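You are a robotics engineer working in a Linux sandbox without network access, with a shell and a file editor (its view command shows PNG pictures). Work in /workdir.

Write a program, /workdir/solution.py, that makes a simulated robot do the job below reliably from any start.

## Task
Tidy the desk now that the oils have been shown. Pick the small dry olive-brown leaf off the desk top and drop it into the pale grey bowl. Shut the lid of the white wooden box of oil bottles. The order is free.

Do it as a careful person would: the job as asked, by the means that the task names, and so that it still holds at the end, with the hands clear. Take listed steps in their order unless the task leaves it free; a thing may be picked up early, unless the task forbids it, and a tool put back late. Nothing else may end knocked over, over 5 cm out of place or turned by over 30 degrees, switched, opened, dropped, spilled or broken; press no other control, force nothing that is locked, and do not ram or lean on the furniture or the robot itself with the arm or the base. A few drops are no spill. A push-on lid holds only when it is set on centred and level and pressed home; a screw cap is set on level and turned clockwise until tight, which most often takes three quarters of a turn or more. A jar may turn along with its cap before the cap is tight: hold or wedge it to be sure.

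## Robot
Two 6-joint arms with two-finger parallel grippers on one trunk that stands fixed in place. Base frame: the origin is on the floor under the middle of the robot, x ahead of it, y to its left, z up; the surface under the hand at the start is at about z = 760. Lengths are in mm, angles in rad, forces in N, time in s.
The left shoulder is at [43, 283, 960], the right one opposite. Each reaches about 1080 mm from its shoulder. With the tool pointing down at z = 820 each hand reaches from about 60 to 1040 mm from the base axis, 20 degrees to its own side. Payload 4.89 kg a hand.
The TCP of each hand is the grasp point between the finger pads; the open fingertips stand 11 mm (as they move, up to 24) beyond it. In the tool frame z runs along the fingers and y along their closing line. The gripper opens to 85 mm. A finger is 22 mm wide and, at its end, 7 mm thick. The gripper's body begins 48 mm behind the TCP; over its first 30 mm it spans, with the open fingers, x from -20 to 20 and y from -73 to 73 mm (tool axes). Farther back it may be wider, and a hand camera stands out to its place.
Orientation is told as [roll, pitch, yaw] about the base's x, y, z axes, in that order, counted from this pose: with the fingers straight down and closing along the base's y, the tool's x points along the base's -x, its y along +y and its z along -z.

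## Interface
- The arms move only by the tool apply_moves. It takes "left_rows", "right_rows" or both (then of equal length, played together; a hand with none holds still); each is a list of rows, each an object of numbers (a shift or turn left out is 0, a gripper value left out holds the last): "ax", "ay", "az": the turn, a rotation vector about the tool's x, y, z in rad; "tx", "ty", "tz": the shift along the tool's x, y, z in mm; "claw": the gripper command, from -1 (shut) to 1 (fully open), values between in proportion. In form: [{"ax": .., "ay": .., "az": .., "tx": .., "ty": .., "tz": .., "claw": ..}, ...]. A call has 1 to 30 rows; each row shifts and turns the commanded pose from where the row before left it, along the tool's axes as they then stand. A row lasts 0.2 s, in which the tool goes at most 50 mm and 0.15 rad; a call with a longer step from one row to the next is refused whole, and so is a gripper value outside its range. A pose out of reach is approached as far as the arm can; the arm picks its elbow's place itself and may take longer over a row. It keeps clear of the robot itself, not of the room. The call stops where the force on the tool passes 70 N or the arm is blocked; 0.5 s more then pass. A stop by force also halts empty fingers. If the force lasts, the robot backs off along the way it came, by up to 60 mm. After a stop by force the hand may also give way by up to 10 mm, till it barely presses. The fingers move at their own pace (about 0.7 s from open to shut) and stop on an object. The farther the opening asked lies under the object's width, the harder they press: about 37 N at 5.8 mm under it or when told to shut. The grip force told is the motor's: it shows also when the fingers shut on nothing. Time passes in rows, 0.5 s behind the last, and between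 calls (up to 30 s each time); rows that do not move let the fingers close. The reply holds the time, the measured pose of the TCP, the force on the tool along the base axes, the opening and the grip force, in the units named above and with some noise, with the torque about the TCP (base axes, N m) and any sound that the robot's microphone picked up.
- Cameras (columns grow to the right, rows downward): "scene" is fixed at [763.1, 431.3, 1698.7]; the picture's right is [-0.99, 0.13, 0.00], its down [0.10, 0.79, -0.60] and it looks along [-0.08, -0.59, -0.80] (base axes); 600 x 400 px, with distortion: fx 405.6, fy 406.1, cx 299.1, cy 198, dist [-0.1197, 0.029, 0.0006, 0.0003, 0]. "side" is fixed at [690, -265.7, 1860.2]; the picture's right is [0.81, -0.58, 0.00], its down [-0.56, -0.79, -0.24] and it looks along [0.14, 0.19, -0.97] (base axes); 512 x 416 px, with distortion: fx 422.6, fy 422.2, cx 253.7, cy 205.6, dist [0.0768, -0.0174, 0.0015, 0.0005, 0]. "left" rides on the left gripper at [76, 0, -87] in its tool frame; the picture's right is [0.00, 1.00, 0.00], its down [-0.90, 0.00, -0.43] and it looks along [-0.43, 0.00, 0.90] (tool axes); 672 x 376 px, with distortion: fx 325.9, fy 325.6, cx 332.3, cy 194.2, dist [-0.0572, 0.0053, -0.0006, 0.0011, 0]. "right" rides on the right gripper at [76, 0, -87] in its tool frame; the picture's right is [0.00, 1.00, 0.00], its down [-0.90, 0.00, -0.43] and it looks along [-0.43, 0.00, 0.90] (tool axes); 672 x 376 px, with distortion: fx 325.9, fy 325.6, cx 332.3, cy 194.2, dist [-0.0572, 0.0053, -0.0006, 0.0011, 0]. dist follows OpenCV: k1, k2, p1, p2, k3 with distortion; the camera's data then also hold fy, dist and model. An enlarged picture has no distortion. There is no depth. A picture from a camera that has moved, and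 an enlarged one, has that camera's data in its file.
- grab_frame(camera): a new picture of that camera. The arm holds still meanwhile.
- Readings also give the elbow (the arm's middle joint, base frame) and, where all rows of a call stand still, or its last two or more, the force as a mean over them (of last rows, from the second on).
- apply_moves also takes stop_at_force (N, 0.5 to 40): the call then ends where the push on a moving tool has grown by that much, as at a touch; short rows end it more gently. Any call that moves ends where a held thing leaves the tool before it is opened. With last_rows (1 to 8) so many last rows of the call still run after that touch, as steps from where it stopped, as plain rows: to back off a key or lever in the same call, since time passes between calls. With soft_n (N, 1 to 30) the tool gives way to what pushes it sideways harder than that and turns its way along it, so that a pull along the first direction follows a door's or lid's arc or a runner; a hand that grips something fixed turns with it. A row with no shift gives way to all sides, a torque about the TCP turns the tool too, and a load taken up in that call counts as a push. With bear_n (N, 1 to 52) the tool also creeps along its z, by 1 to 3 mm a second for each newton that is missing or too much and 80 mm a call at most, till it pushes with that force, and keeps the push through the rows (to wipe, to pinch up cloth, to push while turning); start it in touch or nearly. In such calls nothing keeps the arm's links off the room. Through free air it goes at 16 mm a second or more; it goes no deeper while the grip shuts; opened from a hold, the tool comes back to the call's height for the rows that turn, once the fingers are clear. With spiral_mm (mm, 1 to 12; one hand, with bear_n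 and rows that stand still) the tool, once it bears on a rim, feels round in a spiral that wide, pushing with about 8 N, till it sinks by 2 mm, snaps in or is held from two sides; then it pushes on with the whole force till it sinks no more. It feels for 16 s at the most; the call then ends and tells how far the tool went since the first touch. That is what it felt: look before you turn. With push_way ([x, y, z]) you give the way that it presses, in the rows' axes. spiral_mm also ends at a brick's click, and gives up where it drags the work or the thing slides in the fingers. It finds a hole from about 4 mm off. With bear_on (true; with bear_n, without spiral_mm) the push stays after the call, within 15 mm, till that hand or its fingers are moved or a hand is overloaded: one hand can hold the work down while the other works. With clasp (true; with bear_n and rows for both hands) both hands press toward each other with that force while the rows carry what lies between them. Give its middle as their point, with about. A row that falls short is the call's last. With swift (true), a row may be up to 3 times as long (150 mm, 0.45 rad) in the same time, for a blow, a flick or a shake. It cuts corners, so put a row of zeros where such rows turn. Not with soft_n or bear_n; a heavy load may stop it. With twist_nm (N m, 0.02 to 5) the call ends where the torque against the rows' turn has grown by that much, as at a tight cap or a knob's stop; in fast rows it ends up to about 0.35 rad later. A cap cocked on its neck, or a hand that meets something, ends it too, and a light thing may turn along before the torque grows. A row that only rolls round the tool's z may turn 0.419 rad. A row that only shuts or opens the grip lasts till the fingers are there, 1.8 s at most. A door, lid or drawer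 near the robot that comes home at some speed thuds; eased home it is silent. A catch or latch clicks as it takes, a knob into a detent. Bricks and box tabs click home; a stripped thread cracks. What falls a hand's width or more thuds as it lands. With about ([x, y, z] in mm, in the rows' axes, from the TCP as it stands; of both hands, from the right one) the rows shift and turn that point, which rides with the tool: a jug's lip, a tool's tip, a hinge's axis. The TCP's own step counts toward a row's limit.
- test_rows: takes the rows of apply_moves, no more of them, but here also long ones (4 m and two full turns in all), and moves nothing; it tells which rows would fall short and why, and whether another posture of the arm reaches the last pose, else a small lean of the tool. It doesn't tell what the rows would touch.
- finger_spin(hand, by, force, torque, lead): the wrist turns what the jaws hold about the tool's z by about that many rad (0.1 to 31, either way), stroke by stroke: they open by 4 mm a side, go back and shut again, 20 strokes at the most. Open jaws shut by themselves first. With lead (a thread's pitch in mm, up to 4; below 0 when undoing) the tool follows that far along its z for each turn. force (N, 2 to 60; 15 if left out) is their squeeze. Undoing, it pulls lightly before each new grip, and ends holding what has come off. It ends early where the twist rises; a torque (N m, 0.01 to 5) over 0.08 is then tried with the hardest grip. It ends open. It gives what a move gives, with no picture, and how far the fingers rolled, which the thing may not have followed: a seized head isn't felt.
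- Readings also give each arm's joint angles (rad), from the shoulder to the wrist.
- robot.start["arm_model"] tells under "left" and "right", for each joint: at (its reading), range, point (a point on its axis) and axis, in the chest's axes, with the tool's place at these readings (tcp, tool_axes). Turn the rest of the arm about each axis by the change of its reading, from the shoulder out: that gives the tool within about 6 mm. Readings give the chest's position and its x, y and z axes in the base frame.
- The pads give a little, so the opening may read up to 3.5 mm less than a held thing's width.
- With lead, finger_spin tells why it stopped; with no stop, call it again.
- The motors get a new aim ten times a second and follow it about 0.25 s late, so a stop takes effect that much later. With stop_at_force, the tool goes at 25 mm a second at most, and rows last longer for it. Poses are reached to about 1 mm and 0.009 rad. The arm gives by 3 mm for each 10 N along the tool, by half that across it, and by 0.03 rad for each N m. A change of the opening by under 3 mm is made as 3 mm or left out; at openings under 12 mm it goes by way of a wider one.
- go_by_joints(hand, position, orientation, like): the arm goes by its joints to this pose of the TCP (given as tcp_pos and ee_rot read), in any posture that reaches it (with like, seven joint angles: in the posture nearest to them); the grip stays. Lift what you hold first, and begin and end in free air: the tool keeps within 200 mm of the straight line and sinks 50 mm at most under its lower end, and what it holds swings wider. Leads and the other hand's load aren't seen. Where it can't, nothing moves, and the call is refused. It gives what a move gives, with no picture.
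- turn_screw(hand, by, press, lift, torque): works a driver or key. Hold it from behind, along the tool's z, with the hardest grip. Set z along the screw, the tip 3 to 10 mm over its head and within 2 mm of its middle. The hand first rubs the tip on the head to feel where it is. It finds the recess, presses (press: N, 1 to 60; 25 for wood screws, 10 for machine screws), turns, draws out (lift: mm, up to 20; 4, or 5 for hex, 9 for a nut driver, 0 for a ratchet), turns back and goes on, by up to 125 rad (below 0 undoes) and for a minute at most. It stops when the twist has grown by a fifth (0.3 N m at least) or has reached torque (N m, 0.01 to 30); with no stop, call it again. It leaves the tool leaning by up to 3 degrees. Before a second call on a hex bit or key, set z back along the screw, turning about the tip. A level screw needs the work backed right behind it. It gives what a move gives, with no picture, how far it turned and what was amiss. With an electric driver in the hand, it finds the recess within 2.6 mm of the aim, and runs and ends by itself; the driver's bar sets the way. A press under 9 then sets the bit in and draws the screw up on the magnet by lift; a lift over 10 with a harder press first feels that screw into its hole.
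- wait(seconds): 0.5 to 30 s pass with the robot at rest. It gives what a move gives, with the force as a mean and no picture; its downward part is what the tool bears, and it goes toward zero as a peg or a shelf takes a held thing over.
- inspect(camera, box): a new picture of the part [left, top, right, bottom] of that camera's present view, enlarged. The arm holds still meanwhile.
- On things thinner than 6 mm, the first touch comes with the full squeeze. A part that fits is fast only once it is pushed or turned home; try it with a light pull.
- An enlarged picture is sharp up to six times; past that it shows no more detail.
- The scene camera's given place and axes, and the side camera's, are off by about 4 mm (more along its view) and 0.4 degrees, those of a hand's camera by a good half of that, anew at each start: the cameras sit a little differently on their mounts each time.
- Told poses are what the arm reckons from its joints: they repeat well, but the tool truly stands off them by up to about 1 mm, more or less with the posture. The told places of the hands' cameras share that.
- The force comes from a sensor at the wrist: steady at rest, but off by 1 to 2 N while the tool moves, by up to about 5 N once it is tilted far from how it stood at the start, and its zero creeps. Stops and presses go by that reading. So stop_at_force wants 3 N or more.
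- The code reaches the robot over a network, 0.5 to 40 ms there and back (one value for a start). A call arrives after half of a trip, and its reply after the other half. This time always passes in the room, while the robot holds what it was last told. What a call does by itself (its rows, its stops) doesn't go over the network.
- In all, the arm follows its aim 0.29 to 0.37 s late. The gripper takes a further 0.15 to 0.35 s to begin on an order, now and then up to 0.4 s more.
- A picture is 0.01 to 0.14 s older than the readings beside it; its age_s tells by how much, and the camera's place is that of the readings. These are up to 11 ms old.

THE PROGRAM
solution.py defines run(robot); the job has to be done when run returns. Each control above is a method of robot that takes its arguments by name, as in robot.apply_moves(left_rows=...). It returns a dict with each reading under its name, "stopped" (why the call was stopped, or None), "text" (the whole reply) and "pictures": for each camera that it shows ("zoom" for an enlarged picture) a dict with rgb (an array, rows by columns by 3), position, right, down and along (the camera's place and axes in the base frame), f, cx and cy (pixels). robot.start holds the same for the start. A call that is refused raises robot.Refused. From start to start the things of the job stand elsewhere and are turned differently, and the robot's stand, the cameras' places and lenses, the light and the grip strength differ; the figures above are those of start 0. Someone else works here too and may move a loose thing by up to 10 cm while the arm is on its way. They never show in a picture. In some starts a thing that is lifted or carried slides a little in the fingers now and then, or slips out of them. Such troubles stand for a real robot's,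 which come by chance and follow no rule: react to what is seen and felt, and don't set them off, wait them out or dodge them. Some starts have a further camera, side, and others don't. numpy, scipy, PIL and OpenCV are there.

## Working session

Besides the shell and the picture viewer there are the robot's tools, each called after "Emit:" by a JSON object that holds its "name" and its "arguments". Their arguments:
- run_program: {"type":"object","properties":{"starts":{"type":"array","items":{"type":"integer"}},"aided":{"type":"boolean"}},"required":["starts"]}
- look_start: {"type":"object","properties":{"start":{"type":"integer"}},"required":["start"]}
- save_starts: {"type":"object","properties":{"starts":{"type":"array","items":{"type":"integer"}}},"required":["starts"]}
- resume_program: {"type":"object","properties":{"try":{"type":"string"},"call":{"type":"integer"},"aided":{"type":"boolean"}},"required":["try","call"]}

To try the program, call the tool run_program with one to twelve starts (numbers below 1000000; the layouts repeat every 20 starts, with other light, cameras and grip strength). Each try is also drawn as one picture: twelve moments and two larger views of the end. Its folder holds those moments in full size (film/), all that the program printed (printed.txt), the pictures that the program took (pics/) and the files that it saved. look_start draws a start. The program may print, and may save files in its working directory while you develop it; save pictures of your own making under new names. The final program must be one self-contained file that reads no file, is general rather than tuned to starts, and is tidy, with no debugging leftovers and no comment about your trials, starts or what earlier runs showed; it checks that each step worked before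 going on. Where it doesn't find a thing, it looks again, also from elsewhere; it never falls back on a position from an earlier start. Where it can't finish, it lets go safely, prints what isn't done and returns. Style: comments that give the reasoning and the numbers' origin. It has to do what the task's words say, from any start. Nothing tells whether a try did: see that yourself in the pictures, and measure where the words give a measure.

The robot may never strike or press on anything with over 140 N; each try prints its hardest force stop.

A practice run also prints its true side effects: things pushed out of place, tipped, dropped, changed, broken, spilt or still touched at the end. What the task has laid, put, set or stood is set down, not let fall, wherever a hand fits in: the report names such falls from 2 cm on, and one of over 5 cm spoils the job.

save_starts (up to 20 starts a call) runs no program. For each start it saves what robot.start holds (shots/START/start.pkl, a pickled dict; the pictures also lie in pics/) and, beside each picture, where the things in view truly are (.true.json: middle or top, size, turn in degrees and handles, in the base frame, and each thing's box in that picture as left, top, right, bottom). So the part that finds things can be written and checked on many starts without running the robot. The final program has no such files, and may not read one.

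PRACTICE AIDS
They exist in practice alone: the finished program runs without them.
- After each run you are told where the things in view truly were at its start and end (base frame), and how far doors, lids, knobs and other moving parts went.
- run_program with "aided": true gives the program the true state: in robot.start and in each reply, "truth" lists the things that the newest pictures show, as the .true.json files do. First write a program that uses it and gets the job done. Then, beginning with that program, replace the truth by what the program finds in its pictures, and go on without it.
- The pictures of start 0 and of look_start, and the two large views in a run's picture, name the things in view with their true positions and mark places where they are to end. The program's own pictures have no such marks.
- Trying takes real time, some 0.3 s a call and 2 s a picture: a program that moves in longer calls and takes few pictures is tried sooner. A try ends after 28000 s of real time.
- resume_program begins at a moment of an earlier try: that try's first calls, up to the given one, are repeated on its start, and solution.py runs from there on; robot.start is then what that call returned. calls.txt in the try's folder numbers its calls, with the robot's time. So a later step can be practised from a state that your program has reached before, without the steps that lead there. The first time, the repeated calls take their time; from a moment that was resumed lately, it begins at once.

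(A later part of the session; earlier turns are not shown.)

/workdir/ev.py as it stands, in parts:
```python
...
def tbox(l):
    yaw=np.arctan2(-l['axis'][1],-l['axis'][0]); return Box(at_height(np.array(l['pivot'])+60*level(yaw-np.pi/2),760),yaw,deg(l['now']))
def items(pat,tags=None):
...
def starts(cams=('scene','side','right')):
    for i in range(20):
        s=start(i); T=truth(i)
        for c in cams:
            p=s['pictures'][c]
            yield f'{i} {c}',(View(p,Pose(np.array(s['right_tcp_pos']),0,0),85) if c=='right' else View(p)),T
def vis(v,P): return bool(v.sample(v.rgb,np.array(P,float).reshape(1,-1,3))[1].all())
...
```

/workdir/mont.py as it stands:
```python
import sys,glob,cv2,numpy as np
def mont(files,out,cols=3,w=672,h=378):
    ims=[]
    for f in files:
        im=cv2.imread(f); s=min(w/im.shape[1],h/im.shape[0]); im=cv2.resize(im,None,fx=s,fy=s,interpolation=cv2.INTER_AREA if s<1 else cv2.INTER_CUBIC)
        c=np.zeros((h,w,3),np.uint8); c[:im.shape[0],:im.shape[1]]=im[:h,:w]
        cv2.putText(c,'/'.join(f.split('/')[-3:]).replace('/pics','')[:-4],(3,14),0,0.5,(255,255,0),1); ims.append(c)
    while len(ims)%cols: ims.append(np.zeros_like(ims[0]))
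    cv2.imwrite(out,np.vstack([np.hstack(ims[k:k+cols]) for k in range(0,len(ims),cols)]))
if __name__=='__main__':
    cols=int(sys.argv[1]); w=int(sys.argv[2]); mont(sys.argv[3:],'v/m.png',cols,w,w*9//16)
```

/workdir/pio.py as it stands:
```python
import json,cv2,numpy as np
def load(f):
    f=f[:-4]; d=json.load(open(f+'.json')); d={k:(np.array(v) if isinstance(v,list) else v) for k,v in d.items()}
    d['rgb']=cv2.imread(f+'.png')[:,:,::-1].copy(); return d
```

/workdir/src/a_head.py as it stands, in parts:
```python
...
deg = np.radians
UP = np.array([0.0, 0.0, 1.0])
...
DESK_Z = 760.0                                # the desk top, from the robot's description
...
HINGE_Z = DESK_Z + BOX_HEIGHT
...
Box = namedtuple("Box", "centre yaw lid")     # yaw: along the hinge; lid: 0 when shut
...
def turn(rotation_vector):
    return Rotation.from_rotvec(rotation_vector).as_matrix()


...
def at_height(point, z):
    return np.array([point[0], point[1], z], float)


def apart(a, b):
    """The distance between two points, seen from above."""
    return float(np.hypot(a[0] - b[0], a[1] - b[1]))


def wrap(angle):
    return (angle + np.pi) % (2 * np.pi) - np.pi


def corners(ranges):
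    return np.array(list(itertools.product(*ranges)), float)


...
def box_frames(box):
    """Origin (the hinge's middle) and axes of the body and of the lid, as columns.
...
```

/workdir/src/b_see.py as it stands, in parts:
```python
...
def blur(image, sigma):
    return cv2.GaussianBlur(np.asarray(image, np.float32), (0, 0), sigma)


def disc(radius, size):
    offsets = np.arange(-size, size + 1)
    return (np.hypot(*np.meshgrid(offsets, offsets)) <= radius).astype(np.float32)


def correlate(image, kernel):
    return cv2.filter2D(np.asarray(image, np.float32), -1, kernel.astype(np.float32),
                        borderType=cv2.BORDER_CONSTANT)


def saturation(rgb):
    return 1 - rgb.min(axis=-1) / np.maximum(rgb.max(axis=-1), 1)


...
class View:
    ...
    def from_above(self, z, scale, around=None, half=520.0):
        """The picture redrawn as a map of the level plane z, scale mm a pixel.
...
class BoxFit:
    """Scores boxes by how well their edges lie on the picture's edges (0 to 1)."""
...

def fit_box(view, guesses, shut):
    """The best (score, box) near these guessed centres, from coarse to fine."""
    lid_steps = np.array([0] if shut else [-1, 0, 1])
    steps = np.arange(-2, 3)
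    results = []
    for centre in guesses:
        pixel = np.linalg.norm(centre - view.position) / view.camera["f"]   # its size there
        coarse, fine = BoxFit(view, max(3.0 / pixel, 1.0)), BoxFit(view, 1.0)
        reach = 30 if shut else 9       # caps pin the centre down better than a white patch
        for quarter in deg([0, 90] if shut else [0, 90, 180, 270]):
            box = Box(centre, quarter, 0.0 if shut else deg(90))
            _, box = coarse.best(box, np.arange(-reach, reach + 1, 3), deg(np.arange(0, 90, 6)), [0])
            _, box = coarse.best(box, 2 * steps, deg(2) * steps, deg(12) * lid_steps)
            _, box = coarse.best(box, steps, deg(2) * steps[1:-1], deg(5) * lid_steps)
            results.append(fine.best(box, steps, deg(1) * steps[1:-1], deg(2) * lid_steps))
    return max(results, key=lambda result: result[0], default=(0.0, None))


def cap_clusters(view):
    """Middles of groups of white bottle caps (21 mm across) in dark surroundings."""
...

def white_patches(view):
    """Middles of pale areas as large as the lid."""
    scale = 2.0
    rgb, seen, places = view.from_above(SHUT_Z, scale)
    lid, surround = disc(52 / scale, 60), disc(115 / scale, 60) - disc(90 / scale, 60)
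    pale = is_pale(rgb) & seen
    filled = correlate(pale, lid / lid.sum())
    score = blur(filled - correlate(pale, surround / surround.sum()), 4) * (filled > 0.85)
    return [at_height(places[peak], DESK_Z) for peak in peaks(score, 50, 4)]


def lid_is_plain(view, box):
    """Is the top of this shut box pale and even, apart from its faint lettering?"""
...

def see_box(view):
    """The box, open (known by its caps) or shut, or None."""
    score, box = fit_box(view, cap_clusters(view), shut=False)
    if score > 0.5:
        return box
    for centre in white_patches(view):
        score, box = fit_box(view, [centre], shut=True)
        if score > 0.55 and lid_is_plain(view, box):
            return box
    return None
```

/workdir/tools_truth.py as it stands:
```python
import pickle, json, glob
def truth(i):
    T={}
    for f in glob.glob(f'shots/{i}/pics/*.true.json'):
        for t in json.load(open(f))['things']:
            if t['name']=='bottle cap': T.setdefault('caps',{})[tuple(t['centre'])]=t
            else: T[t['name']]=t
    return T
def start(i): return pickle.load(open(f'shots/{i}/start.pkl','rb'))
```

```bash
cd /workdir && cat > t2.py <<'E'
from ev import *
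import itertools
for name,v,T in itertools.chain(items('008*',('survey','box','shut','leaf')),starts()):
    tb=tbox(T['oil box lid']); t=time.time()
    cc=cap_clusters(v); s,b=fit_box(v,cc,False)
    def err(b): return '-' if b is None else '%d %d %d'%(apart(b.centre,tb.centre),np.degrees(wrap(b.yaw-tb.yaw)),np.degrees(b.lid-tb.lid))
    R=[]
    for c in white_patches(v):
        s2,b2=fit_box(v,[c],True); R.append('%.2f/%d/%s'%(s2,lid_is_plain(v,b2),err(b2)))
    print(f'{name:32s} vis',int(vis(v,at_height(tb.centre,822))),'lid %d'%np.degrees(tb.lid),'caps',[round(apart(c,tb.centre)) for c in cc],'%.2f'%s,err(b),'|',R,'%.1fs'%(time.time()-t))
E
python3 t2.py; nproc
```

```text
008_start21/005_right survey     vis 0 lid 86 caps [412] 0.40 412 153 3 | ['0.41/1/286 35 -86', '0.37/0/193 -168 -86', '0.38/1/402 151 -86', '0.48/1/352 102 -86'] 1.3s
008_start21/007_right survey     vis 1 lid 86 caps [18] 0.59 3 0 0 | ['0.35/1/292 95 -86', '0.35/0/122 163 -86', '0.41/0/87 178 -86', '0.16/1/876 150 -86'] 1.3s
008_start21/010_right survey     vis 0 lid 86 caps [464] 0.39 474 175 1 | ['0.35/1/322 73 -86', '0.32/1/431 167 -86', '0.33/0/306 61 -86', '0.35/0/396 62 -86'] 1.2s
008_start21/012_right box        vis 1 lid 86 caps [37] 0.44 28 0 18 | ['0.36/0/301 149 -86', '0.34/1/558 -167 -86', '0.44/1/527 26 -86', '0.32/1/324 43 -86'] 1.3s
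008_start21/019_right shut       vis 1 lid 0 caps [430] 0.22 417 11 78 | ['0.71/1/3 179 0', '0.36/0/302 148 0', '0.38/0/167 87 0', '0.33/1/559 -167 0'] 1.2s
008_start21/022_right leaf       vis 0 lid 0 caps [] 0.00 - | [] 0.2s
008_start21/035_right leaf       vis 0 lid 0 caps [396] 0.22 418 -86 80 | ['0.20/1/363 149 0', '0.28/1/717 38 0', '0.11/1/723 123 0', '0.16/1/682 65 0'] 1.2s
008_start21/048_right leaf       vis 0 lid 0 caps [409] 0.22 422 89 84 | ['0.32/1/793 162 0', '0.24/1/422 -179 0', '0.28/1/749 -178 0', '0.32/1/651 159 0'] 1.2s
008_start27/004_right survey     vis 1 lid 86 caps [18] 0.63 3 0 -1 | ['0.36/1/270 137 -86', '0.52/0/18 85 -86', '0.46/0/149 81 -86', '0.64/0/122 81 -86'] 1.1s
008_start27/007_right survey     vis 1 lid 86 caps [38] 0.44 36 -174 5 | ['0.35/1/259 137 -86', '0.33/0/122 86 -86', '0.39/1/320 65 -86', '0.43/0/944 153 -86'] 1.3s
008_start27/009_right survey     vis 1 lid 86 caps [5] 0.68 2 0 -1 | ['0.36/1/251 82 -86', '0.34/0/449 27 -86', '0.34/0/307 62 -86', '0.32/0/413 151 -86'] 1.3s
008_start27/012_right box        vis 1 lid 86 caps [36] 0.55 18 0 8 | ['0.37/0/304 147 -86', '0.30/0/446 65 -86', '0.37/1/565 107 -86', '0.25/0/317 49 -86'] 1.1s
008_start27/018_right shut       vis 1 lid 0 caps [614] 0.20 609 -24 97 | ['0.77/1/3 179 0', '0.37/0/301 148 0', '0.30/0/443 157 0', '0.42/1/169 178 0'] 1.1s
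008_start27/020_right leaf       vis 0 lid 0 caps [] 0.00 - | [] 0.2s
008_start34/005_right survey     vis 0 lid 86 caps [42] 0.37 26 -176 3 | ['0.33/1/300 59 -86', '0.43/0/162 78 -86'] 0.9s
008_start34/007_right survey     vis 0 lid 86 caps [48] 0.43 40 168 15 | ['0.36/1/302 42 -86', '0.36/0/101 85 -86', '0.16/1/934 153 -86', '0.23/1/1025 68 -86'] 1.4s
008_start34/010_right survey     vis 1 lid 86 caps [6] 0.57 7 87 -5 | ['0.31/1/288 60 -86', '0.32/0/540 86 -86', '0.32/0/295 56 -86', '0.40/0/144 -178 -86'] 1.4s
008_start34/012_right box        vis 1 lid 86 caps [35] 0.52 21 88 3 | ['0.30/0/253 147 -86', '0.34/1/324 44 -86', '0.31/0/448 159 -86', '0.48/0/156 178 -86'] 1.3s
008_start34/019_right shut       vis 1 lid 0 caps [] 0.00 - | ['0.77/1/0 179 0', '0.31/0/257 147 0', '0.29/0/443 166 0', '0.42/0/155 177 0'] 0.9s
008_start34/021_right leaf       vis 1 lid 0 caps [261] 0.20 262 137 92 | ['0.63/1/0 -179 0'] 0.7s
008_start37/005_right survey     vis 1 lid 86 caps [33] 0.42 18 73 5 | ['0.35/1/538 172 -86', '0.39/0/146 164 -86', '0.40/1/336 18 -86'] 1.1s
008_start37/007_right survey     vis 1 lid 86 caps [13] 0.61 8 179 -15 | ['0.42/0/87 179 -86', '0.39/0/133 78 -86', '0.28/1/970 154 -86', '0.30/1/794 153 -86'] 1.2s
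008_start37/010_right survey     vis 1 lid 86 caps [43] 0.49 39 87 1 | ['0.32/0/443 169 -86', '0.34/0/311 62 -86', '0.45/0/147 -175 -86', '0.35/0/408 150 -86'] 1.2s
008_start37/012_right box        vis 1 lid 86 caps [37] 0.50 19 88 3 | ['0.33/0/305 144 -86', '0.30/0/447 67 -86', '0.41/0/552 106 -86', '0.26/0/322 39 -86'] 1.2s
008_start37/019_right shut       vis 1 lid 0 caps [531] 0.21 518 -76 71 | ['0.81/1/3 179 0', '0.33/0/305 145 0', '0.41/0/160 179 0', '0.29/0/445 157 0'] 1.1s
008_start37/022_right leaf       vis 0 lid 0 caps [387] 0.18 382 44 80 | [] 0.5s
008_start37/034_right leaf       vis 1 lid 0 caps [332] 0.29 329 61 73 | ['0.59/1/3 -179 0'] 0.7s
008_start37/047_right leaf       vis 1 lid 0 caps [311] 0.34 307 59 99 | ['0.58/0/9 90 0'] 0.7s
0 scene                          vis 1 lid 86 caps [21] 0.66 5 0 1 | ['0.41/1/502 38 -86', '0.42/0/287 39 -86', '0.50/0/315 60 -86', '0.48/0/418 61 -86'] 1.2s
0 side                           vis 1 lid 86 caps [2] 0.68 2 -1 -8 | ['0.43/1/497 -173 -86', '0.34/0/514 62 -86', '0.61/1/450 149 -86', '0.46/1/301 60 -86'] 1.2s
0 right                          vis 0 lid 86 caps [233] 0.30 227 126 -1 | ['0.36/1/195 -170 -86', '0.19/1/712 150 -86'] 0.9s
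1 scene                          vis 1 lid 86 caps [] 0.00 - | ['0.45/1/301 22 -86', '0.43/0/328 159 -86', '0.53/0/18 87 -86', '0.28/0/842 67 -86'] 0.9s
1 side                           vis 1 lid 86 caps [] 0.00 - | ['0.45/1/294 15 -86', '0.45/0/220 93 -86', '0.31/1/756 128 -86', '0.50/0/583 51 -86'] 0.8s
1 right                          vis 0 lid 86 caps [] 0.00 - | ['0.23/1/685 151 -86', '0.21/0/504 63 -86'] 0.5s
2 scene                          vis 1 lid 86 caps [] 0.00 - | ['0.36/1/351 127 -86', '0.47/1/656 74 -86', '0.35/1/376 58 -86', '0.37/0/104 40 -86'] 0.9s
2 side                           vis 1 lid 86 caps [18] 0.59 5 0 1 | ['0.34/1/345 21 -86', '0.42/1/452 62 -86', '0.36/0/108 62 -86', '0.33/1/541 157 -86'] 1.2s
2 right                          vis 0 lid 86 caps [] 0.00 - | ['0.37/1/214 90 -86', '0.29/1/695 150 -86'] 0.5s
3 scene                          vis 1 lid 86 caps [4] 0.68 3 0 1 | ['0.41/1/307 145 -86', '0.36/1/757 107 -86', '0.27/0/702 -170 -86', '0.40/1/488 102 -86'] 1.0s
3 side                           vis 1 lid 86 caps [828] 0.25 829 -177 13 | ['0.34/1/353 -176 -86', '0.43/0/29 87 -86', '0.40/0/525 92 -86', '0.27/1/867 64 -86'] 1.0s
3 right                          vis 0 lid 86 caps [] 0.00 - | ['0.37/1/329 53 -86', '0.20/1/729 151 -86'] 0.4s
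4 scene                          vis 1 lid 86 caps [447] 0.32 434 174 6 | ['0.38/1/301 156 -86', '0.35/1/353 60 -86', '0.29/1/841 95 -86', '0.40/0/122 28 -86'] 1.1s
4 side                           vis 1 lid 86 caps [728] 0.29 714 -86 -15 | ['0.39/1/312 87 -86', '0.36/1/364 67 -86', '0.44/0/201 -176 -86', '0.38/0/744 165 -86'] 1.3s
4 right                          vis 1 lid 86 caps [2] 0.47 7 87 13 | ['0.33/1/305 39 -86', '0.48/0/14 175 -86', '0.18/1/720 153 -86', '0.28/1/511 150 -86'] 1.3s
5 scene                          vis 1 lid 86 caps [733] 0.40 749 -16 1 | ['0.45/1/456 113 -86', '0.36/1/355 59 -86', '0.42/0/81 -176 -86', '0.41/0/224 120 -86'] 1.3s
5 side                           vis 1 lid 86 caps [6] 0.72 10 0 3 | ['0.38/1/431 39 -86', '0.29/1/947 127 -86', '0.32/0/579 111 -86', '0.57/0/154 88 -86'] 1.3s
5 right                          vis 1 lid 86 caps [31] 0.38 13 177 20 | ['0.35/1/467 176 -86', '0.39/0/99 87 -86', '0.19/1/773 59 -86'] 1.1s
6 scene                          vis 1 lid 86 caps [491] 0.37 495 -152 10 | ['0.43/1/257 -164 -86', '0.34/0/427 125 -86', '0.34/1/675 169 -86', '0.26/1/721 17 -86'] 1.3s
6 side                           vis 1 lid 86 caps [24] 0.52 8 2 1 | ['0.40/1/223 106 -86', '0.25/0/625 58 -86', '0.48/0/224 56 -86', '0.40/0/87 91 -86'] 1.3s
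6 right                          vis 0 lid 86 caps [239] 0.27 232 -156 6 | ['0.40/1/256 169 -86', '0.32/1/204 82 -86', '0.19/1/639 150 -86'] 1.1s
7 scene                          vis 1 lid 86 caps [] 0.00 - | ['0.37/0/269 163 -86', '0.44/0/193 -176 -86', '0.44/1/867 166 -86', '0.19/1/483 157 -86'] 1.0s
7 side                           vis 1 lid 86 caps [691] 0.42 686 -156 -10 | ['0.37/1/255 54 -86', '0.47/0/165 91 -86', '0.49/0/37 -178 -86', '0.22/0/682 108 -86'] 1.4s
7 right                          vis 0 lid 86 caps [232] 0.35 231 -175 20 | ['0.38/1/258 59 -86', '0.28/1/633 151 -86'] 0.8s
8 scene                          vis 1 lid 86 caps [570] 0.45 560 -63 3 | ['0.43/1/301 138 -86', '0.40/0/209 33 -86', '0.54/0/9 -179 -86', '0.47/1/649 76 -86'] 1.3s
8 side                           vis 1 lid 86 caps [20] 0.67 2 0 1 | ['0.40/1/305 123 -86', '0.42/1/321 64 -86', '0.38/1/465 58 -86', '0.56/0/21 88 -86'] 1.5s
8 right                          vis 0 lid 86 caps [] 0.00 - | ['0.38/1/313 171 -86', '0.22/1/681 150 -86'] 0.6s
9 scene                          vis 1 lid 86 caps [693] 0.37 691 169 3 | ['0.44/1/246 117 -86', '0.43/1/346 59 -86', '0.41/0/222 25 -86', '0.51/0/10 88 -86'] 1.3s
9 side                           vis 1 lid 86 caps [655] 0.47 667 83 3 | ['0.37/1/257 91 -86', '0.35/1/456 62 -86', '0.46/0/58 177 -86', '0.39/1/313 65 -86'] 1.3s
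9 right                          vis 0 lid 86 caps [] 0.00 - | ['0.22/1/687 150 -86'] 0.4s
10 scene                         vis 1 lid 86 caps [604] 0.45 591 -132 1 | ['0.36/1/262 134 -86', '0.34/0/215 33 -86', '0.41/1/482 61 -86', '0.36/0/877 60 -86'] 1.1s
10 side                          vis 1 lid 86 caps [628] 0.51 613 114 3 | ['0.40/1/266 109 -86', '0.43/0/208 118 -86', '0.37/1/804 71 -86', '0.42/0/78 -179 -86'] 1.1s
10 right                         vis 1 lid 86 caps [25] 0.53 20 163 20 | ['0.34/1/262 11 -86', '0.17/1/710 148 -86'] 1.1s
11 scene                         vis 1 lid 86 caps [753] 0.28 771 13 3 | ['0.39/1/277 171 -86', '0.35/1/362 71 -86', '0.38/0/44 138 -86', '0.40/0/376 129 -86'] 1.3s
11 side                          vis 1 lid 86 caps [686] 0.16 694 149 22 | ['0.36/1/288 75 -86', '0.39/1/460 52 -86', '0.39/0/107 163 -86', '0.36/1/657 65 -86'] 1.3s
11 right                         vis 0 lid 86 caps [234] 0.30 236 132 13 | ['0.37/1/217 15 -86', '0.22/1/700 149 -86', '0.24/0/497 61 -86', '0.26/0/548 152 -86'] 1.3s
12 scene                         vis 1 lid 86 caps [] 0.00 - | ['0.45/1/329 178 -86', '0.37/1/332 60 -86', '0.39/0/179 -172 -86', '0.45/0/55 93 -86'] 1.0s
12 side                          vis 1 lid 86 caps [744] 0.30 748 -158 22 | ['0.42/1/326 115 -86', '0.49/0/605 119 -86', '0.37/1/465 61 -86', '0.43/1/310 62 -86'] 1.2s
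12 right                         vis 0 lid 86 caps [] 0.00 - | ['0.35/0/216 171 -86', '0.22/1/738 150 -86', '0.18/0/534 -175 -86', '0.18/1/739 60 -86'] 0.9s
13 scene                         vis 1 lid 86 caps [593] 0.43 601 -147 22 | ['0.41/1/273 94 -86', '0.39/1/346 59 -86', '0.39/0/497 40 -86', '0.42/0/173 82 -86'] 1.2s
13 side                          vis 1 lid 86 caps [518] 0.22 507 158 20 | ['0.37/0/289 155 -86', '0.41/0/206 177 -86', '0.28/0/696 25 -86', '0.33/0/834 18 -86'] 1.2s
13 right                         vis 0 lid 86 caps [] 0.00 - | ['0.23/1/703 150 -86', '0.21/0/520 153 -86', '0.17/0/714 61 -86'] 0.7s
14 scene                         vis 1 lid 86 caps [705] 0.49 689 -38 5 | ['0.42/1/279 83 -86', '0.26/1/697 154 -86', '0.40/0/254 45 -86', '0.45/0/311 60 -86'] 1.1s
14 side                          vis 1 lid 86 caps [651] 0.33 628 -95 1 | ['0.43/1/303 54 -86', '0.26/1/696 18 -86', '0.45/0/187 49 -86', '0.32/1/817 117 -86'] 1.2s
14 right                         vis 1 lid 86 caps [33] 0.52 14 73 5 | ['0.41/1/297 64 -86', '0.20/1/730 150 -86', '0.19/1/826 152 -86', '0.17/1/802 148 -86'] 1.2s
15 scene                         vis 1 lid 86 caps [724] 0.29 741 163 13 | ['0.47/1/398 97 -86', '0.56/0/18 179 -86', '0.35/0/341 156 -86', '0.40/0/213 116 -86'] 1.0s
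15 side                          vis 1 lid 86 caps [461] 0.41 469 153 1 | ['0.39/1/397 90 -86', '0.40/0/357 151 -86', '0.45/0/196 177 -86', '0.37/1/351 66 -86'] 0.9s
15 right                         vis 0 lid 86 caps [] 0.00 - | ['0.35/1/214 16 -86', '0.20/1/718 149 -86'] 0.4s
16 scene                         vis 1 lid 86 caps [764] 0.28 774 5 12 | ['0.40/1/330 65 -86', '0.37/1/211 155 -86', '0.39/0/757 23 -86', '0.41/1/679 -175 -86'] 1.2s
16 side                          vis 1 lid 86 caps [653] 0.46 648 143 3 | ['0.41/1/198 69 -86', '0.32/0/875 151 -86', '0.50/0/23 178 -86', '0.43/0/142 48 -86'] 1.3s
16 right                         vis 0 lid 86 caps [] 0.00 - | ['0.23/1/674 150 -86', '0.20/0/540 153 -86'] 0.5s
17 scene                         vis 1 lid 86 caps [849] 0.24 837 150 -13 | ['0.43/1/540 87 -86', '0.44/1/366 60 -86', '0.42/0/21 19 -86', '0.42/1/521 58 -86'] 1.2s
17 side                          vis 1 lid 86 caps [10] 0.61 10 0 1 | ['0.46/1/558 157 -86', '0.47/0/211 131 -86', '0.47/0/197 166 -86', '0.55/1/366 59 -86'] 1.2s
17 right                         vis 0 lid 86 caps [] 0.00 - | ['0.15/1/802 152 -86'] 0.4s
18 scene                         vis 1 lid 86 caps [595] 0.44 582 111 8 | ['0.40/1/249 53 -86', '0.36/1/331 59 -86', '0.43/1/785 41 -86', '0.44/0/60 -174 -86'] 1.2s
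18 side                          vis 1 lid 86 caps [562] 0.21 555 147 1 | ['0.39/1/249 70 -86', '0.44/0/228 47 -86', '0.33/1/735 81 -86', '0.26/1/801 21 -86'] 1.3s
18 right                         vis 0 lid 86 caps [] 0.00 - | ['0.25/1/651 61 -86', '0.27/0/496 151 -86', '0.25/0/498 60 -86'] 0.7s
19 scene                         vis 1 lid 86 caps [568] 0.46 575 -159 3 | ['0.40/1/207 141 -86', '0.34/1/332 62 -86', '0.28/1/841 15 -86', '0.22/0/787 21 -86'] 1.2s
19 side                          vis 1 lid 86 caps [] 0.00 - | ['0.41/1/184 76 -86', '0.44/0/197 179 -86', '0.32/0/870 157 -86', '0.56/0/7 178 -86'] 0.9s
19 right                         vis 0 lid 86 caps [250] 0.36 246 -177 15 | ['0.34/1/214 112 -86', '0.35/1/220 95 -86', '0.20/1/749 151 -86', '0.27/0/513 147 -86'] 1.2s
2
```

View /workdir/start0/pics/000_scene.png

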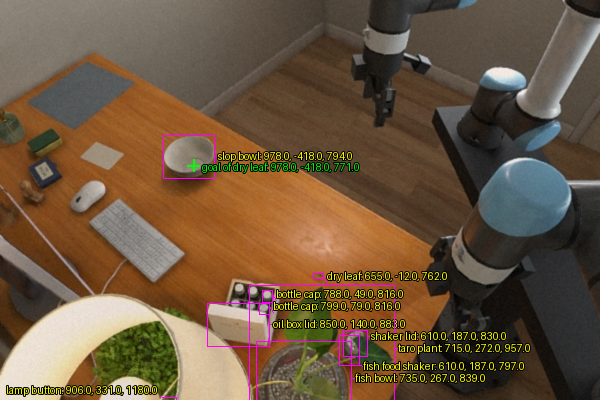

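```bash
cd /workdir && python3 mont.py 2 672 runs/008_start21/pics/012_right.png runs/008_start27/pics/012_right.png runs/008_start34/pics/012_right.png runs/008_start37/pics/012_right.png runs/008_start37/pics/005_right.png runs/008_start37/pics/010_right.png; python3 - <<'E'
from tools_truth import truth
T=truth(0)
for k,v in T.items(): print(k,{a:b for a,b in v.items() if a not in('name','box')})
import json
for t in json.load(open('shots/0/pics/000_side.true.json')): print(t['name'],t.get('centre'),t.get('size'))
E
```

```text
dry leaf {'centre': [655.0, -12.0, 762.0], 'size': [24.0, 12.0, 3.0], 'yaw': -26.0, 'tilt': 0, 'foot_top_z': [760.0, 763.0]}
slop bowl {'centre': [978.0, -418.0, 794.0], 'size': [150.0, 148.0, 68.0], 'yaw': 45.0, 'tilt': 0, 'foot_top_z': [760.0, 828.0]}
oil box lid {'centre': [850.0, 140.0, 883.0], 'handles': [[848.0, 132.0, 943.0]], 'moves': 'turns', 'axis': [-0.96, 0.29, 0.0], 'pivot': [847.0, 128.0, 822.0], 'now': 86.1, 'shut_open': [0.0, 108.0]}
taro plant {'centre': [715.0, 272.0, 957.0], 'size': [189.0, 212.0, 389.0], 'yaw': -45.0, 'tilt': 0, 'foot_top_z': [763.0, 1152.0]}
shaker lid {'centre': [610.0, 187.0, 830.0], 'size': [54.0, 51.0, 19.0], 'yaw': -35.0, 'tilt': 0, 'foot_top_z': [821.0, 840.0]}
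fish food shaker {'centre': [610.0, 187.0, 797.0], 'size': [63.0, 60.0, 75.0], 'yaw': -35.0, 'tilt': 0, 'foot_top_z': [760.0, 835.0]}
fish bowl {'centre': [735.0, 267.0, 839.0], 'size': [184.0, 184.0, 159.0], 'yaw': -45.0, 'tilt': 0, 'foot_top_z': [760.0, 919.0]}
lamp button {'centre': [906.0, 331.0, 1180.0], 'handles': [[902.0, 326.0, 1180.0]], 'moves': 'slides', 'axis': [0.71, 0.71, 0.0], 'now': -0.0, 'shut_open': [0.0, 3.0]}
caps {(809.0, 111.0, 816.0): {'name': 'bottle cap', 'centre': [809.0, 111.0, 816.0], 'size': [21.0, 21.0, 17.0], 'yaw': 0.0, 'tilt': 0, 'foot_top_z': [807.0, 825.0], 'box': [252, 296, 266, 312]}, (799.0, 79.0, 816.0): {'name': 'bottle cap', 'centre': [799.0, 79.0, 816.0], 'size': [21.0, 21.0, 17.0], 'yaw': 3.0, 'tilt': 0, 'foot_top_z': [807.0, 825.0], 'box': [231, 291, 246, 306]}, (788.0, 49.0, 816.0): {'name': 'bottle cap', 'centre': [788.0, 49.0, 816.0], 'size': [21.0, 21.0, 17.0], 'yaw': 15.0, 'tilt': 0, 'foot_top_z': [807.0, 825.0]}}Traceback (most recent call last):
  File "<stdin>", line 5, in <module>
TypeError: string indices must be integers, not 'str'
```

View /workdir/v/m.png

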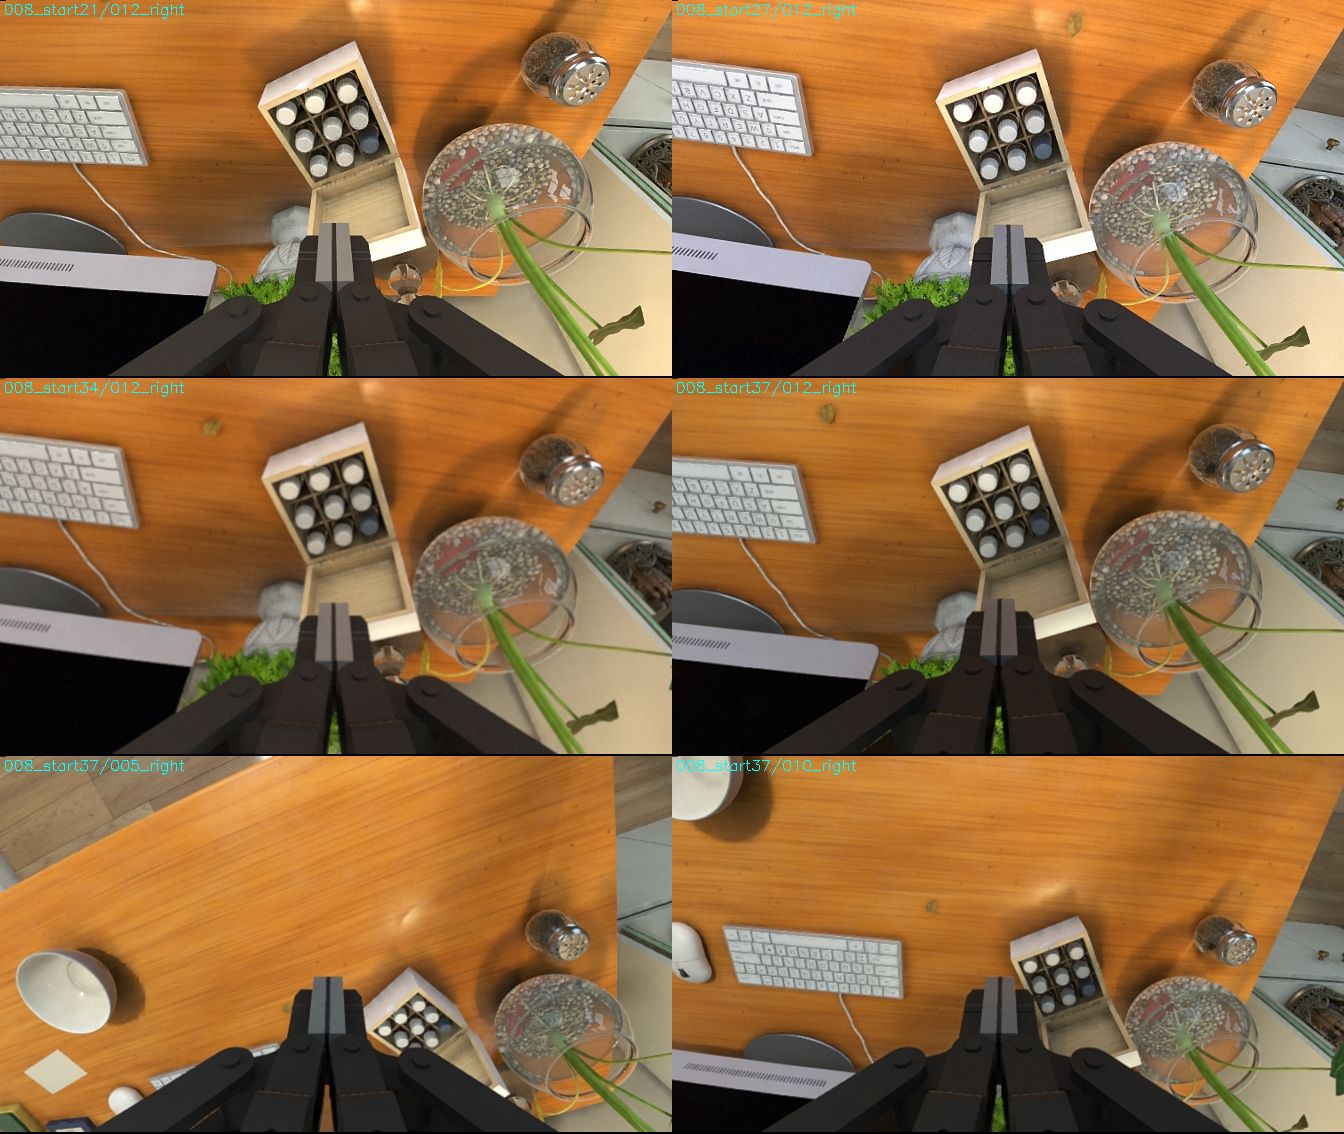

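```bash
cd /workdir && cat tools_truth.py; python3 - <<'E'
from ev import *
P=[]
for i in range(20):
    T=truth(i); b=tbox(T['oil box lid']); _,ax,_=box_frames(b)
    for c in T['caps']: P.append((np.array(c)-b.centre)@ax)
P=np.array(P); k=np.round(P[:,:2]/32).astype(int)
for u in np.unique(k,axis=0):
    m=(k==u).all(1); print(u,m.sum(),P[m].mean(0).round(1),P[m].std(0).round(1))
E
```

```text
import pickle, json, glob
def truth(i):
    T={}
    for f in glob.glob(f'shots/{i}/pics/*.true.json'):
        for t in json.load(open(f))['things']:
            if t['name']=='bottle cap': T.setdefault('caps',{})[tuple(t['centre'])]=t
            else: T[t['name']]=t
    return T
def start(i): return pickle.load(open(f'shots/{i}/start.pkl','rb'))Traceback (most recent call last):
  File "<stdin>", line 5, in <module>
KeyError: 'caps'
```

```bash
cd /workdir && python3 - <<'E'
from ev import *
P=[]
for i in range(20):
    T=truth(i); b=tbox(T['oil box lid']); _,ax,_=box_frames(b)
    for c in T.get('caps',[]): P.append((np.array(c)-b.centre)@ax)
P=np.array(P); k=np.round(P[:,:2]/32).astype(int)
for u in np.unique(k,axis=0):
    m=(k==u).all(1); print(u,m.sum(),P[m].mean(0).round(1),P[m].std(0).round(1))
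E
```

```text
[-1 -1] 14 [-30.9 -32.3  56. ] [0.6 0.4 0. ]
[-1  0] 13 [-32.    0.9  56. ] [0.4 0.1 0. ]
[-1  1] 12 [-33.1  33.   56. ] [0.6 0.4 0. ]
[ 0 -1] 5 [  0.7 -36.8  56. ] [0.1 0.5 0. ]
[0 0] 5 [-1.6  0.4 56. ] [0.1 0.5 0. ]
[0 1] 4 [ 1.1 37.1 56. ] [0.1 0.4 0. ]
[1 0] 1 [34.   0.8 56. ] [0. 0. 0.]
```

```bash
cd /workdir && python3 - <<'E'
s=open('src/b_see.py').read()
a=s.index('def fit_box'); b=s.index('def white_patches')
new='''def fit_box(view, guess, shifts, yaws):
    """The best (score, box) within these changes of a guess, found from coarse to fine."""
    pixel = np.linalg.norm(guess.centre - view.position) / view.camera["f"]    # its size there
    coarse, fine = BoxFit(view, max(3.0 / pixel, 1.0)), BoxFit(view, 1.0)
    steps = np.arange(-2, 3)
    lid_steps = steps if guess.lid else np.zeros(1)
    _, box = coarse.best(guess, shifts, yaws, deg(12) * lid_steps)
    _, box = coarse.best(box, steps, deg(2) * steps[1:-1], deg(3) * lid_steps)
    return fine.best(box, steps, deg(1) * steps[1:-1], deg(1) * lid_steps)


def cap_grid(view):
    """The best match of three rows of three bottle caps: its score, middle and direction.

    The caps are 21 mm across, stand 34 mm apart, and are pale among dark bottles.
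    """
    scale = 2.0
    rgb, seen, places = view.from_above(HINGE_Z + 3, scale)
    cap, surround = disc(8 / scale, 10), disc(18 / scale, 10) - disc(13 / scale, 10)
    contrast = correlate(np.log(rgb[..., 2] + 15), cap / cap.sum() - surround / surround.sum())
    whole = correlate((saturation(rgb) < 0.36) & seen, cap) > 0.8 * cap.sum()
    # Each cap counts once, however bright, and may stand 4 mm off its place.
    caps = blur(cv2.dilate(np.clip(contrast * whole / 0.5, 0, 1), disc(4 / scale, 2).astype(np.uint8)), 1.0)
    matches = []
    for yaw in deg(np.arange(0, 90, 5)):
        grid = np.zeros((51, 51))
        for x, y, _ in np.rint(corners([(-34, 0, 34), (-34, 0, 34), (0,)]) @ turn(yaw * UP).T / scale).astype(int):
            grid[25 + y, 25 + x] = 1 / 9
        score = correlate(caps, grid)
        best = np.unravel_index(score.argmax(), score.shape)
        matches.append((score[best], at_height(places[best], DESK_Z), yaw))
    return max(matches, key=lambda match: match[0])


'''
s=s[:a]+new+s[b:]
a=s.index('def see_box(view)')
s=s[:a]+'''def see_open_box(view):
    """The box, known by its caps, or None. The edges then tell on which side the lid stands."""
    score, centre, yaw = cap_grid(view)
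    if score < 0.5:
        return None
    score, box = max((fit_box(view, Box(centre, wrap(yaw + quarter), deg(90)), np.arange(-9, 10, 3), deg([-4, 0, 4]))
                      for quarter in deg([0, 90, 180, 270])), key=lambda fit: fit[0])
    return box if score > 0.5 else None
'''
open('src/b_see.py','w').write(s)
E
cat > t2.py <<'E'
from ev import *
import itertools
for name,v,T in itertools.chain(items('008*',('survey','box','shut','leaf')),starts()):
    tb=tbox(T['oil box lid']); t=time.time()
    def err(b): return '-' if b is None else '%d %d %d'%(apart(b.centre,tb.centre),np.degrees(wrap(b.yaw-tb.yaw)),np.degrees(b.lid-tb.lid))
    s,c,yaw=cap_grid(v); R=[]
    if s>0.35:
        R=sorted([fit_box(v, Box(c, wrap(yaw + q), deg(90)), np.arange(-9, 10, 3), deg([-4, 0, 4])) for q in deg([0,90,180,270])],key=lambda f:-f[0])
    print(f'{name[4:]:28s} vis',int(vis(v,at_height(tb.centre,822))),'lid %d'%np.degrees(tb.lid),'caps %.2f'%s,round(apart(c,tb.centre)),round(np.degrees(wrap(4*(yaw-tb.yaw)))/4),['%.2f %s'%(a,err(b)) for a,b in R[:2]],'%.1fs'%(time.time()-t))
E
python3 t2.py
```

```text
start21/005_right survey     vis 0 lid 86 caps 0.63 394 12 ['0.26 379 -171 -22', '0.22 388 96 -10'] 0.6s
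start21/007_right survey     vis 1 lid 86 caps 1.00 10 2 ['0.59 4 0 -3', '0.58 8 89 11'] 0.6s
start21/010_right survey     vis 0 lid 86 caps 0.63 457 22 ['0.32 457 116 -2', '0.29 450 24 33'] 0.5s
start21/012_right box        vis 1 lid 86 caps 1.00 8 2 ['0.65 3 0 -1', '0.58 4 89 6'] 0.6s
start21/019_right shut       vis 1 lid 0 caps 0.68 254 -28 ['0.46 258 151 114', '0.31 266 -118 91'] 0.6s
start21/022_right leaf       vis 0 lid 0 caps 0.49 525 -13 ['0.18 528 -8 70', '0.16 531 83 59'] 0.5s
start21/035_right leaf       vis 0 lid 0 caps 0.47 389 -28 ['0.23 375 153 59', '0.22 399 -111 101'] 0.5s
start21/048_right leaf       vis 0 lid 0 caps 0.48 442 42 ['0.32 447 128 89', '0.28 444 47 63'] 0.6s
start27/004_right survey     vis 1 lid 86 caps 0.92 47 2 ['0.43 46 86 5', '0.42 43 -3 -16'] 0.5s
start27/007_right survey     vis 1 lid 86 caps 0.76 39 2 ['0.47 31 -174 15', '0.40 41 -91 -4'] 0.6s
start27/009_right survey     vis 1 lid 86 caps 1.00 8 2 ['0.67 3 179 29', '0.65 3 0 10'] 0.5s
start27/012_right box        vis 1 lid 86 caps 1.00 6 2 ['0.66 2 0 -1', '0.62 4 89 2'] 0.6s
start27/018_right shut       vis 1 lid 0 caps 0.68 257 -28 ['0.43 262 -29 57', '0.35 264 149 82'] 0.5s
start27/020_right leaf       vis 0 lid 0 caps 0.42 196 42 ['0.25 197 -131 58', '0.24 198 126 106'] 0.6s
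start34/005_right survey     vis 0 lid 86 caps 0.79 74 2 ['0.35 78 -3 11', '0.34 72 175 -16'] 0.5s
start34/007_right survey     vis 0 lid 86 caps 0.69 46 2 ['0.45 43 -178 15', '0.35 50 -92 -6'] 0.5s
start34/010_right survey     vis 1 lid 86 caps 1.00 7 2 ['0.59 6 88 -5', '0.56 7 -175 21'] 0.5s
start34/012_right box        vis 1 lid 86 caps 1.00 4 2 ['0.67 1 179 -26', '0.65 1 0 -1'] 0.5s
start34/019_right shut       vis 1 lid 0 caps 0.65 255 -28 ['0.41 259 150 114', '0.30 260 -31 75'] 0.5s
start34/021_right leaf       vis 1 lid 0 caps 0.57 376 -28 ['0.30 372 60 74', '0.30 373 150 63'] 0.5s
start37/005_right survey     vis 1 lid 86 caps 0.87 39 2 ['0.36 25 -175 9', '0.35 33 88 -18'] 0.5s
start37/007_right survey     vis 1 lid 86 caps 0.99 13 2 ['0.61 8 179 -14', '0.55 12 89 2'] 0.5s
start37/010_right survey     vis 1 lid 86 caps 0.85 47 -3 ['0.53 36 90 0', '0.43 46 -3 -20'] 0.5s
start37/012_right box        vis 1 lid 86 caps 1.00 8 2 ['0.60 7 88 4', '0.58 15 0 4'] 0.5s
start37/019_right shut       vis 1 lid 0 caps 0.67 534 27 ['0.49 525 -65 57', '0.42 545 -159 62'] 0.5s
start37/022_right leaf       vis 0 lid 0 caps 0.48 393 -28 ['0.26 390 58 71', '0.25 391 149 119'] 0.5s
start37/034_right leaf       vis 1 lid 0 caps 0.64 379 -28 ['0.28 377 58 121', '0.27 371 -117 117'] 0.5s
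start37/047_right leaf       vis 1 lid 0 caps 0.66 379 -28 ['0.31 376 56 98', '0.27 372 -115 117'] 0.5s
ene                          vis 1 lid 86 caps 0.82 6 2 ['0.66 5 0 1', '0.50 5 -179 -19'] 0.5s
de                           vis 1 lid 86 caps 1.00 33 -3 ['0.61 23 88 2', '0.60 23 -90 0'] 0.5s
ght                          vis 0 lid 86 caps 0.54 244 32 ['0.29 238 124 -12', '0.28 237 -153 25'] 0.5s
ene                          vis 1 lid 86 caps 1.00 8 -3 ['0.62 7 0 0', '0.60 9 -92 26'] 0.5s
de                           vis 1 lid 86 caps 1.00 4 -3 ['0.62 7 0 1', '0.61 10 -93 7'] 0.5s
ght                          vis 0 lid 86 caps 0.40 208 -18 ['0.29 212 165 25', '0.27 210 76 -6'] 0.5s
ene                          vis 1 lid 86 caps 1.00 19 2 ['0.61 13 0 0', '0.52 12 -90 -7'] 0.5s
de                           vis 1 lid 86 caps 0.98 9 2 ['0.59 4 0 0', '0.51 6 87 27'] 0.5s
ght                          vis 0 lid 86 caps 0.56 245 12 ['0.40 229 104 19', '0.35 234 -169 -12'] 0.5s
ene                          vis 1 lid 86 caps 1.00 1 2 ['0.72 1 0 0', '0.49 6 -89 14'] 0.5s
de                           vis 1 lid 86 caps 1.00 8 -3 ['0.65 5 0 0', '0.58 4 179 29'] 0.5s
ght                          vis 0 lid 86 caps 0.43 306 -8 ['0.30 322 -12 -27', '0.28 311 -105 -27'] 0.5s
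ene                          vis 1 lid 86 caps 1.00 7 2 ['0.61 6 0 0', '0.56 9 -91 31'] 0.5s
de                           vis 1 lid 86 caps 1.00 9 2 ['0.60 11 0 2', '0.58 13 -91 9'] 0.5s
ght                          vis 1 lid 86 caps 1.00 5 2 ['0.48 4 84 11', '0.47 1 176 16'] 0.5s
ene                          vis 1 lid 86 caps 1.00 8 -3 ['0.64 6 0 0', '0.58 3 -89 -5'] 0.5s
de                           vis 1 lid 86 caps 1.00 6 -3 ['0.73 9 0 2', '0.61 10 -89 24'] 0.5s
ght                          vis 1 lid 86 caps 0.89 31 2 ['0.37 17 178 29', '0.31 17 90 6'] 0.5s
ene                          vis 1 lid 86 caps 1.00 11 -3 ['0.63 10 0 2', '0.62 8 -179 25'] 0.5s
de                           vis 1 lid 86 caps 0.71 7 2 ['0.52 3 2 -10', '0.51 2 -179 -23'] 0.5s
ght                          vis 0 lid 86 caps 0.47 245 32 ['0.27 253 120 -13', '0.27 240 -147 -22'] 0.5s
ene                          vis 1 lid 86 caps 1.00 11 -3 ['0.62 10 -1 3', '0.57 10 -93 22'] 0.5s
de                           vis 1 lid 86 caps 1.00 3 2 ['0.65 5 0 0', '0.61 3 -178 34'] 0.5s
ght                          vis 0 lid 86 caps 0.44 228 2 ['0.36 243 4 -20', '0.31 244 -173 5'] 0.5s
ene                          vis 1 lid 86 caps 1.00 12 -3 ['0.65 14 0 0', '0.58 14 -92 28'] 0.5s
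de                           vis 1 lid 86 caps 0.99 3 2 ['0.67 1 0 2', '0.65 3 178 33'] 0.5s
ght                          vis 0 lid 86 caps 0.42 287 -8 ['0.30 293 85 26', '0.29 296 172 -24'] 0.5s
ene                          vis 1 lid 86 caps 1.00 13 -3 ['0.60 14 0 3', '0.57 15 -92 6'] 0.5s
de                           vis 1 lid 86 caps 0.98 7 2 ['0.65 9 0 1', '0.62 8 86 4'] 0.5s
ght                          vis 0 lid 86 caps 0.33 183 -38 [] 0.3s
cene                         vis 1 lid 86 caps 1.00 6 -3 ['0.65 2 0 0', '0.59 2 179 30'] 0.5s
ide                          vis 1 lid 86 caps 1.00 10 -3 ['0.65 12 0 0', '0.58 14 -91 27'] 0.5s
ight                         vis 1 lid 86 caps 0.84 33 -8 ['0.52 20 164 21', '0.49 17 75 5'] 0.5s
cene                         vis 1 lid 86 caps 1.00 6 -3 ['0.60 8 0 0', '0.53 9 -91 -1'] 0.5s
ide                          vis 1 lid 86 caps 0.97 2 2 ['0.61 4 0 2', '0.51 2 90 8'] 0.5s
ight                         vis 0 lid 86 caps 0.53 230 42 ['0.31 235 132 14', '0.26 236 -48 -10'] 0.5s
cene                         vis 1 lid 86 caps 1.00 12 -3 ['0.64 13 0 0', '0.59 12 91 -24'] 0.5s
ide                          vis 1 lid 86 caps 1.00 3 2 ['0.69 4 177 28', '0.69 5 0 1'] 0.5s
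ight                         vis 0 lid 86 caps 0.47 192 37 ['0.33 192 123 19', '0.28 183 -148 -6'] 0.5s
cene                         vis 1 lid 86 caps 1.00 9 -3 ['0.66 11 0 0', '0.58 9 89 -22'] 0.5s
ide                          vis 1 lid 86 caps 1.00 2 -3 ['0.58 6 0 3', '0.56 3 -90 11'] 0.5s
ight                         vis 0 lid 86 caps 0.36 308 -38 ['0.25 310 48 14', '0.24 307 135 -24'] 0.5s
cene                         vis 1 lid 86 caps 0.75 10 2 ['0.64 11 1 1', '0.54 7 179 -21'] 0.5s
ide                          vis 1 lid 86 caps 1.00 39 -3 ['0.55 31 -90 -28', '0.53 31 89 -22'] 0.5s
ight                         vis 1 lid 86 caps 0.88 34 -3 ['0.39 20 171 16', '0.37 25 0 -28'] 0.5s
cene                         vis 1 lid 86 caps 1.00 4 2 ['0.62 7 0 2', '0.56 10 -89 -4'] 0.5s
ide                          vis 1 lid 86 caps 1.00 4 -3 ['0.61 8 -1 3', '0.57 10 -92 9'] 0.5s
ight                         vis 0 lid 86 caps 0.53 222 22 ['0.38 216 110 35', '0.37 222 -162 12'] 0.5s
cene                         vis 1 lid 86 caps 0.99 4 2 ['0.66 3 0 0', '0.61 7 -88 5'] 0.5s
ide                          vis 1 lid 86 caps 1.00 4 -3 ['0.60 0 0 0', '0.53 0 179 25'] 0.5s
ight                         vis 0 lid 86 caps 0.41 209 -3 ['0.32 204 170 12', '0.29 202 89 15'] 0.5s
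cene                         vis 1 lid 86 caps 1.00 23 2 ['0.62 24 0 3', '0.57 22 -91 29'] 0.5s
ide                          vis 1 lid 86 caps 1.00 12 2 ['0.61 9 0 1', '0.59 12 -91 24'] 0.5s
ight                         vis 0 lid 86 caps 0.49 204 -8 ['0.33 204 174 9', '0.33 218 -97 -9'] 0.5s
cene                         vis 1 lid 86 caps 1.00 7 2 ['0.68 11 0 1', '0.58 12 90 -17'] 0.5s
ide                          vis 1 lid 86 caps 1.00 5 -3 ['0.60 3 0 1', '0.56 7 -91 10'] 0.5s
ight                         vis 0 lid 86 caps 0.44 202 -18 ['0.28 191 164 29', '0.28 189 75 -3'] 0.5s
cene                         vis 1 lid 86 caps 1.00 9 2 ['0.63 8 0 0', '0.56 11 90 -17'] 0.5s
ide                          vis 1 lid 86 caps 1.00 13 -3 ['0.60 16 0 0', '0.54 17 -92 20'] 0.5s
ight                         vis 0 lid 86 caps 0.60 227 17 ['0.37 218 -168 -12', '0.36 216 103 25'] 0.5s
```

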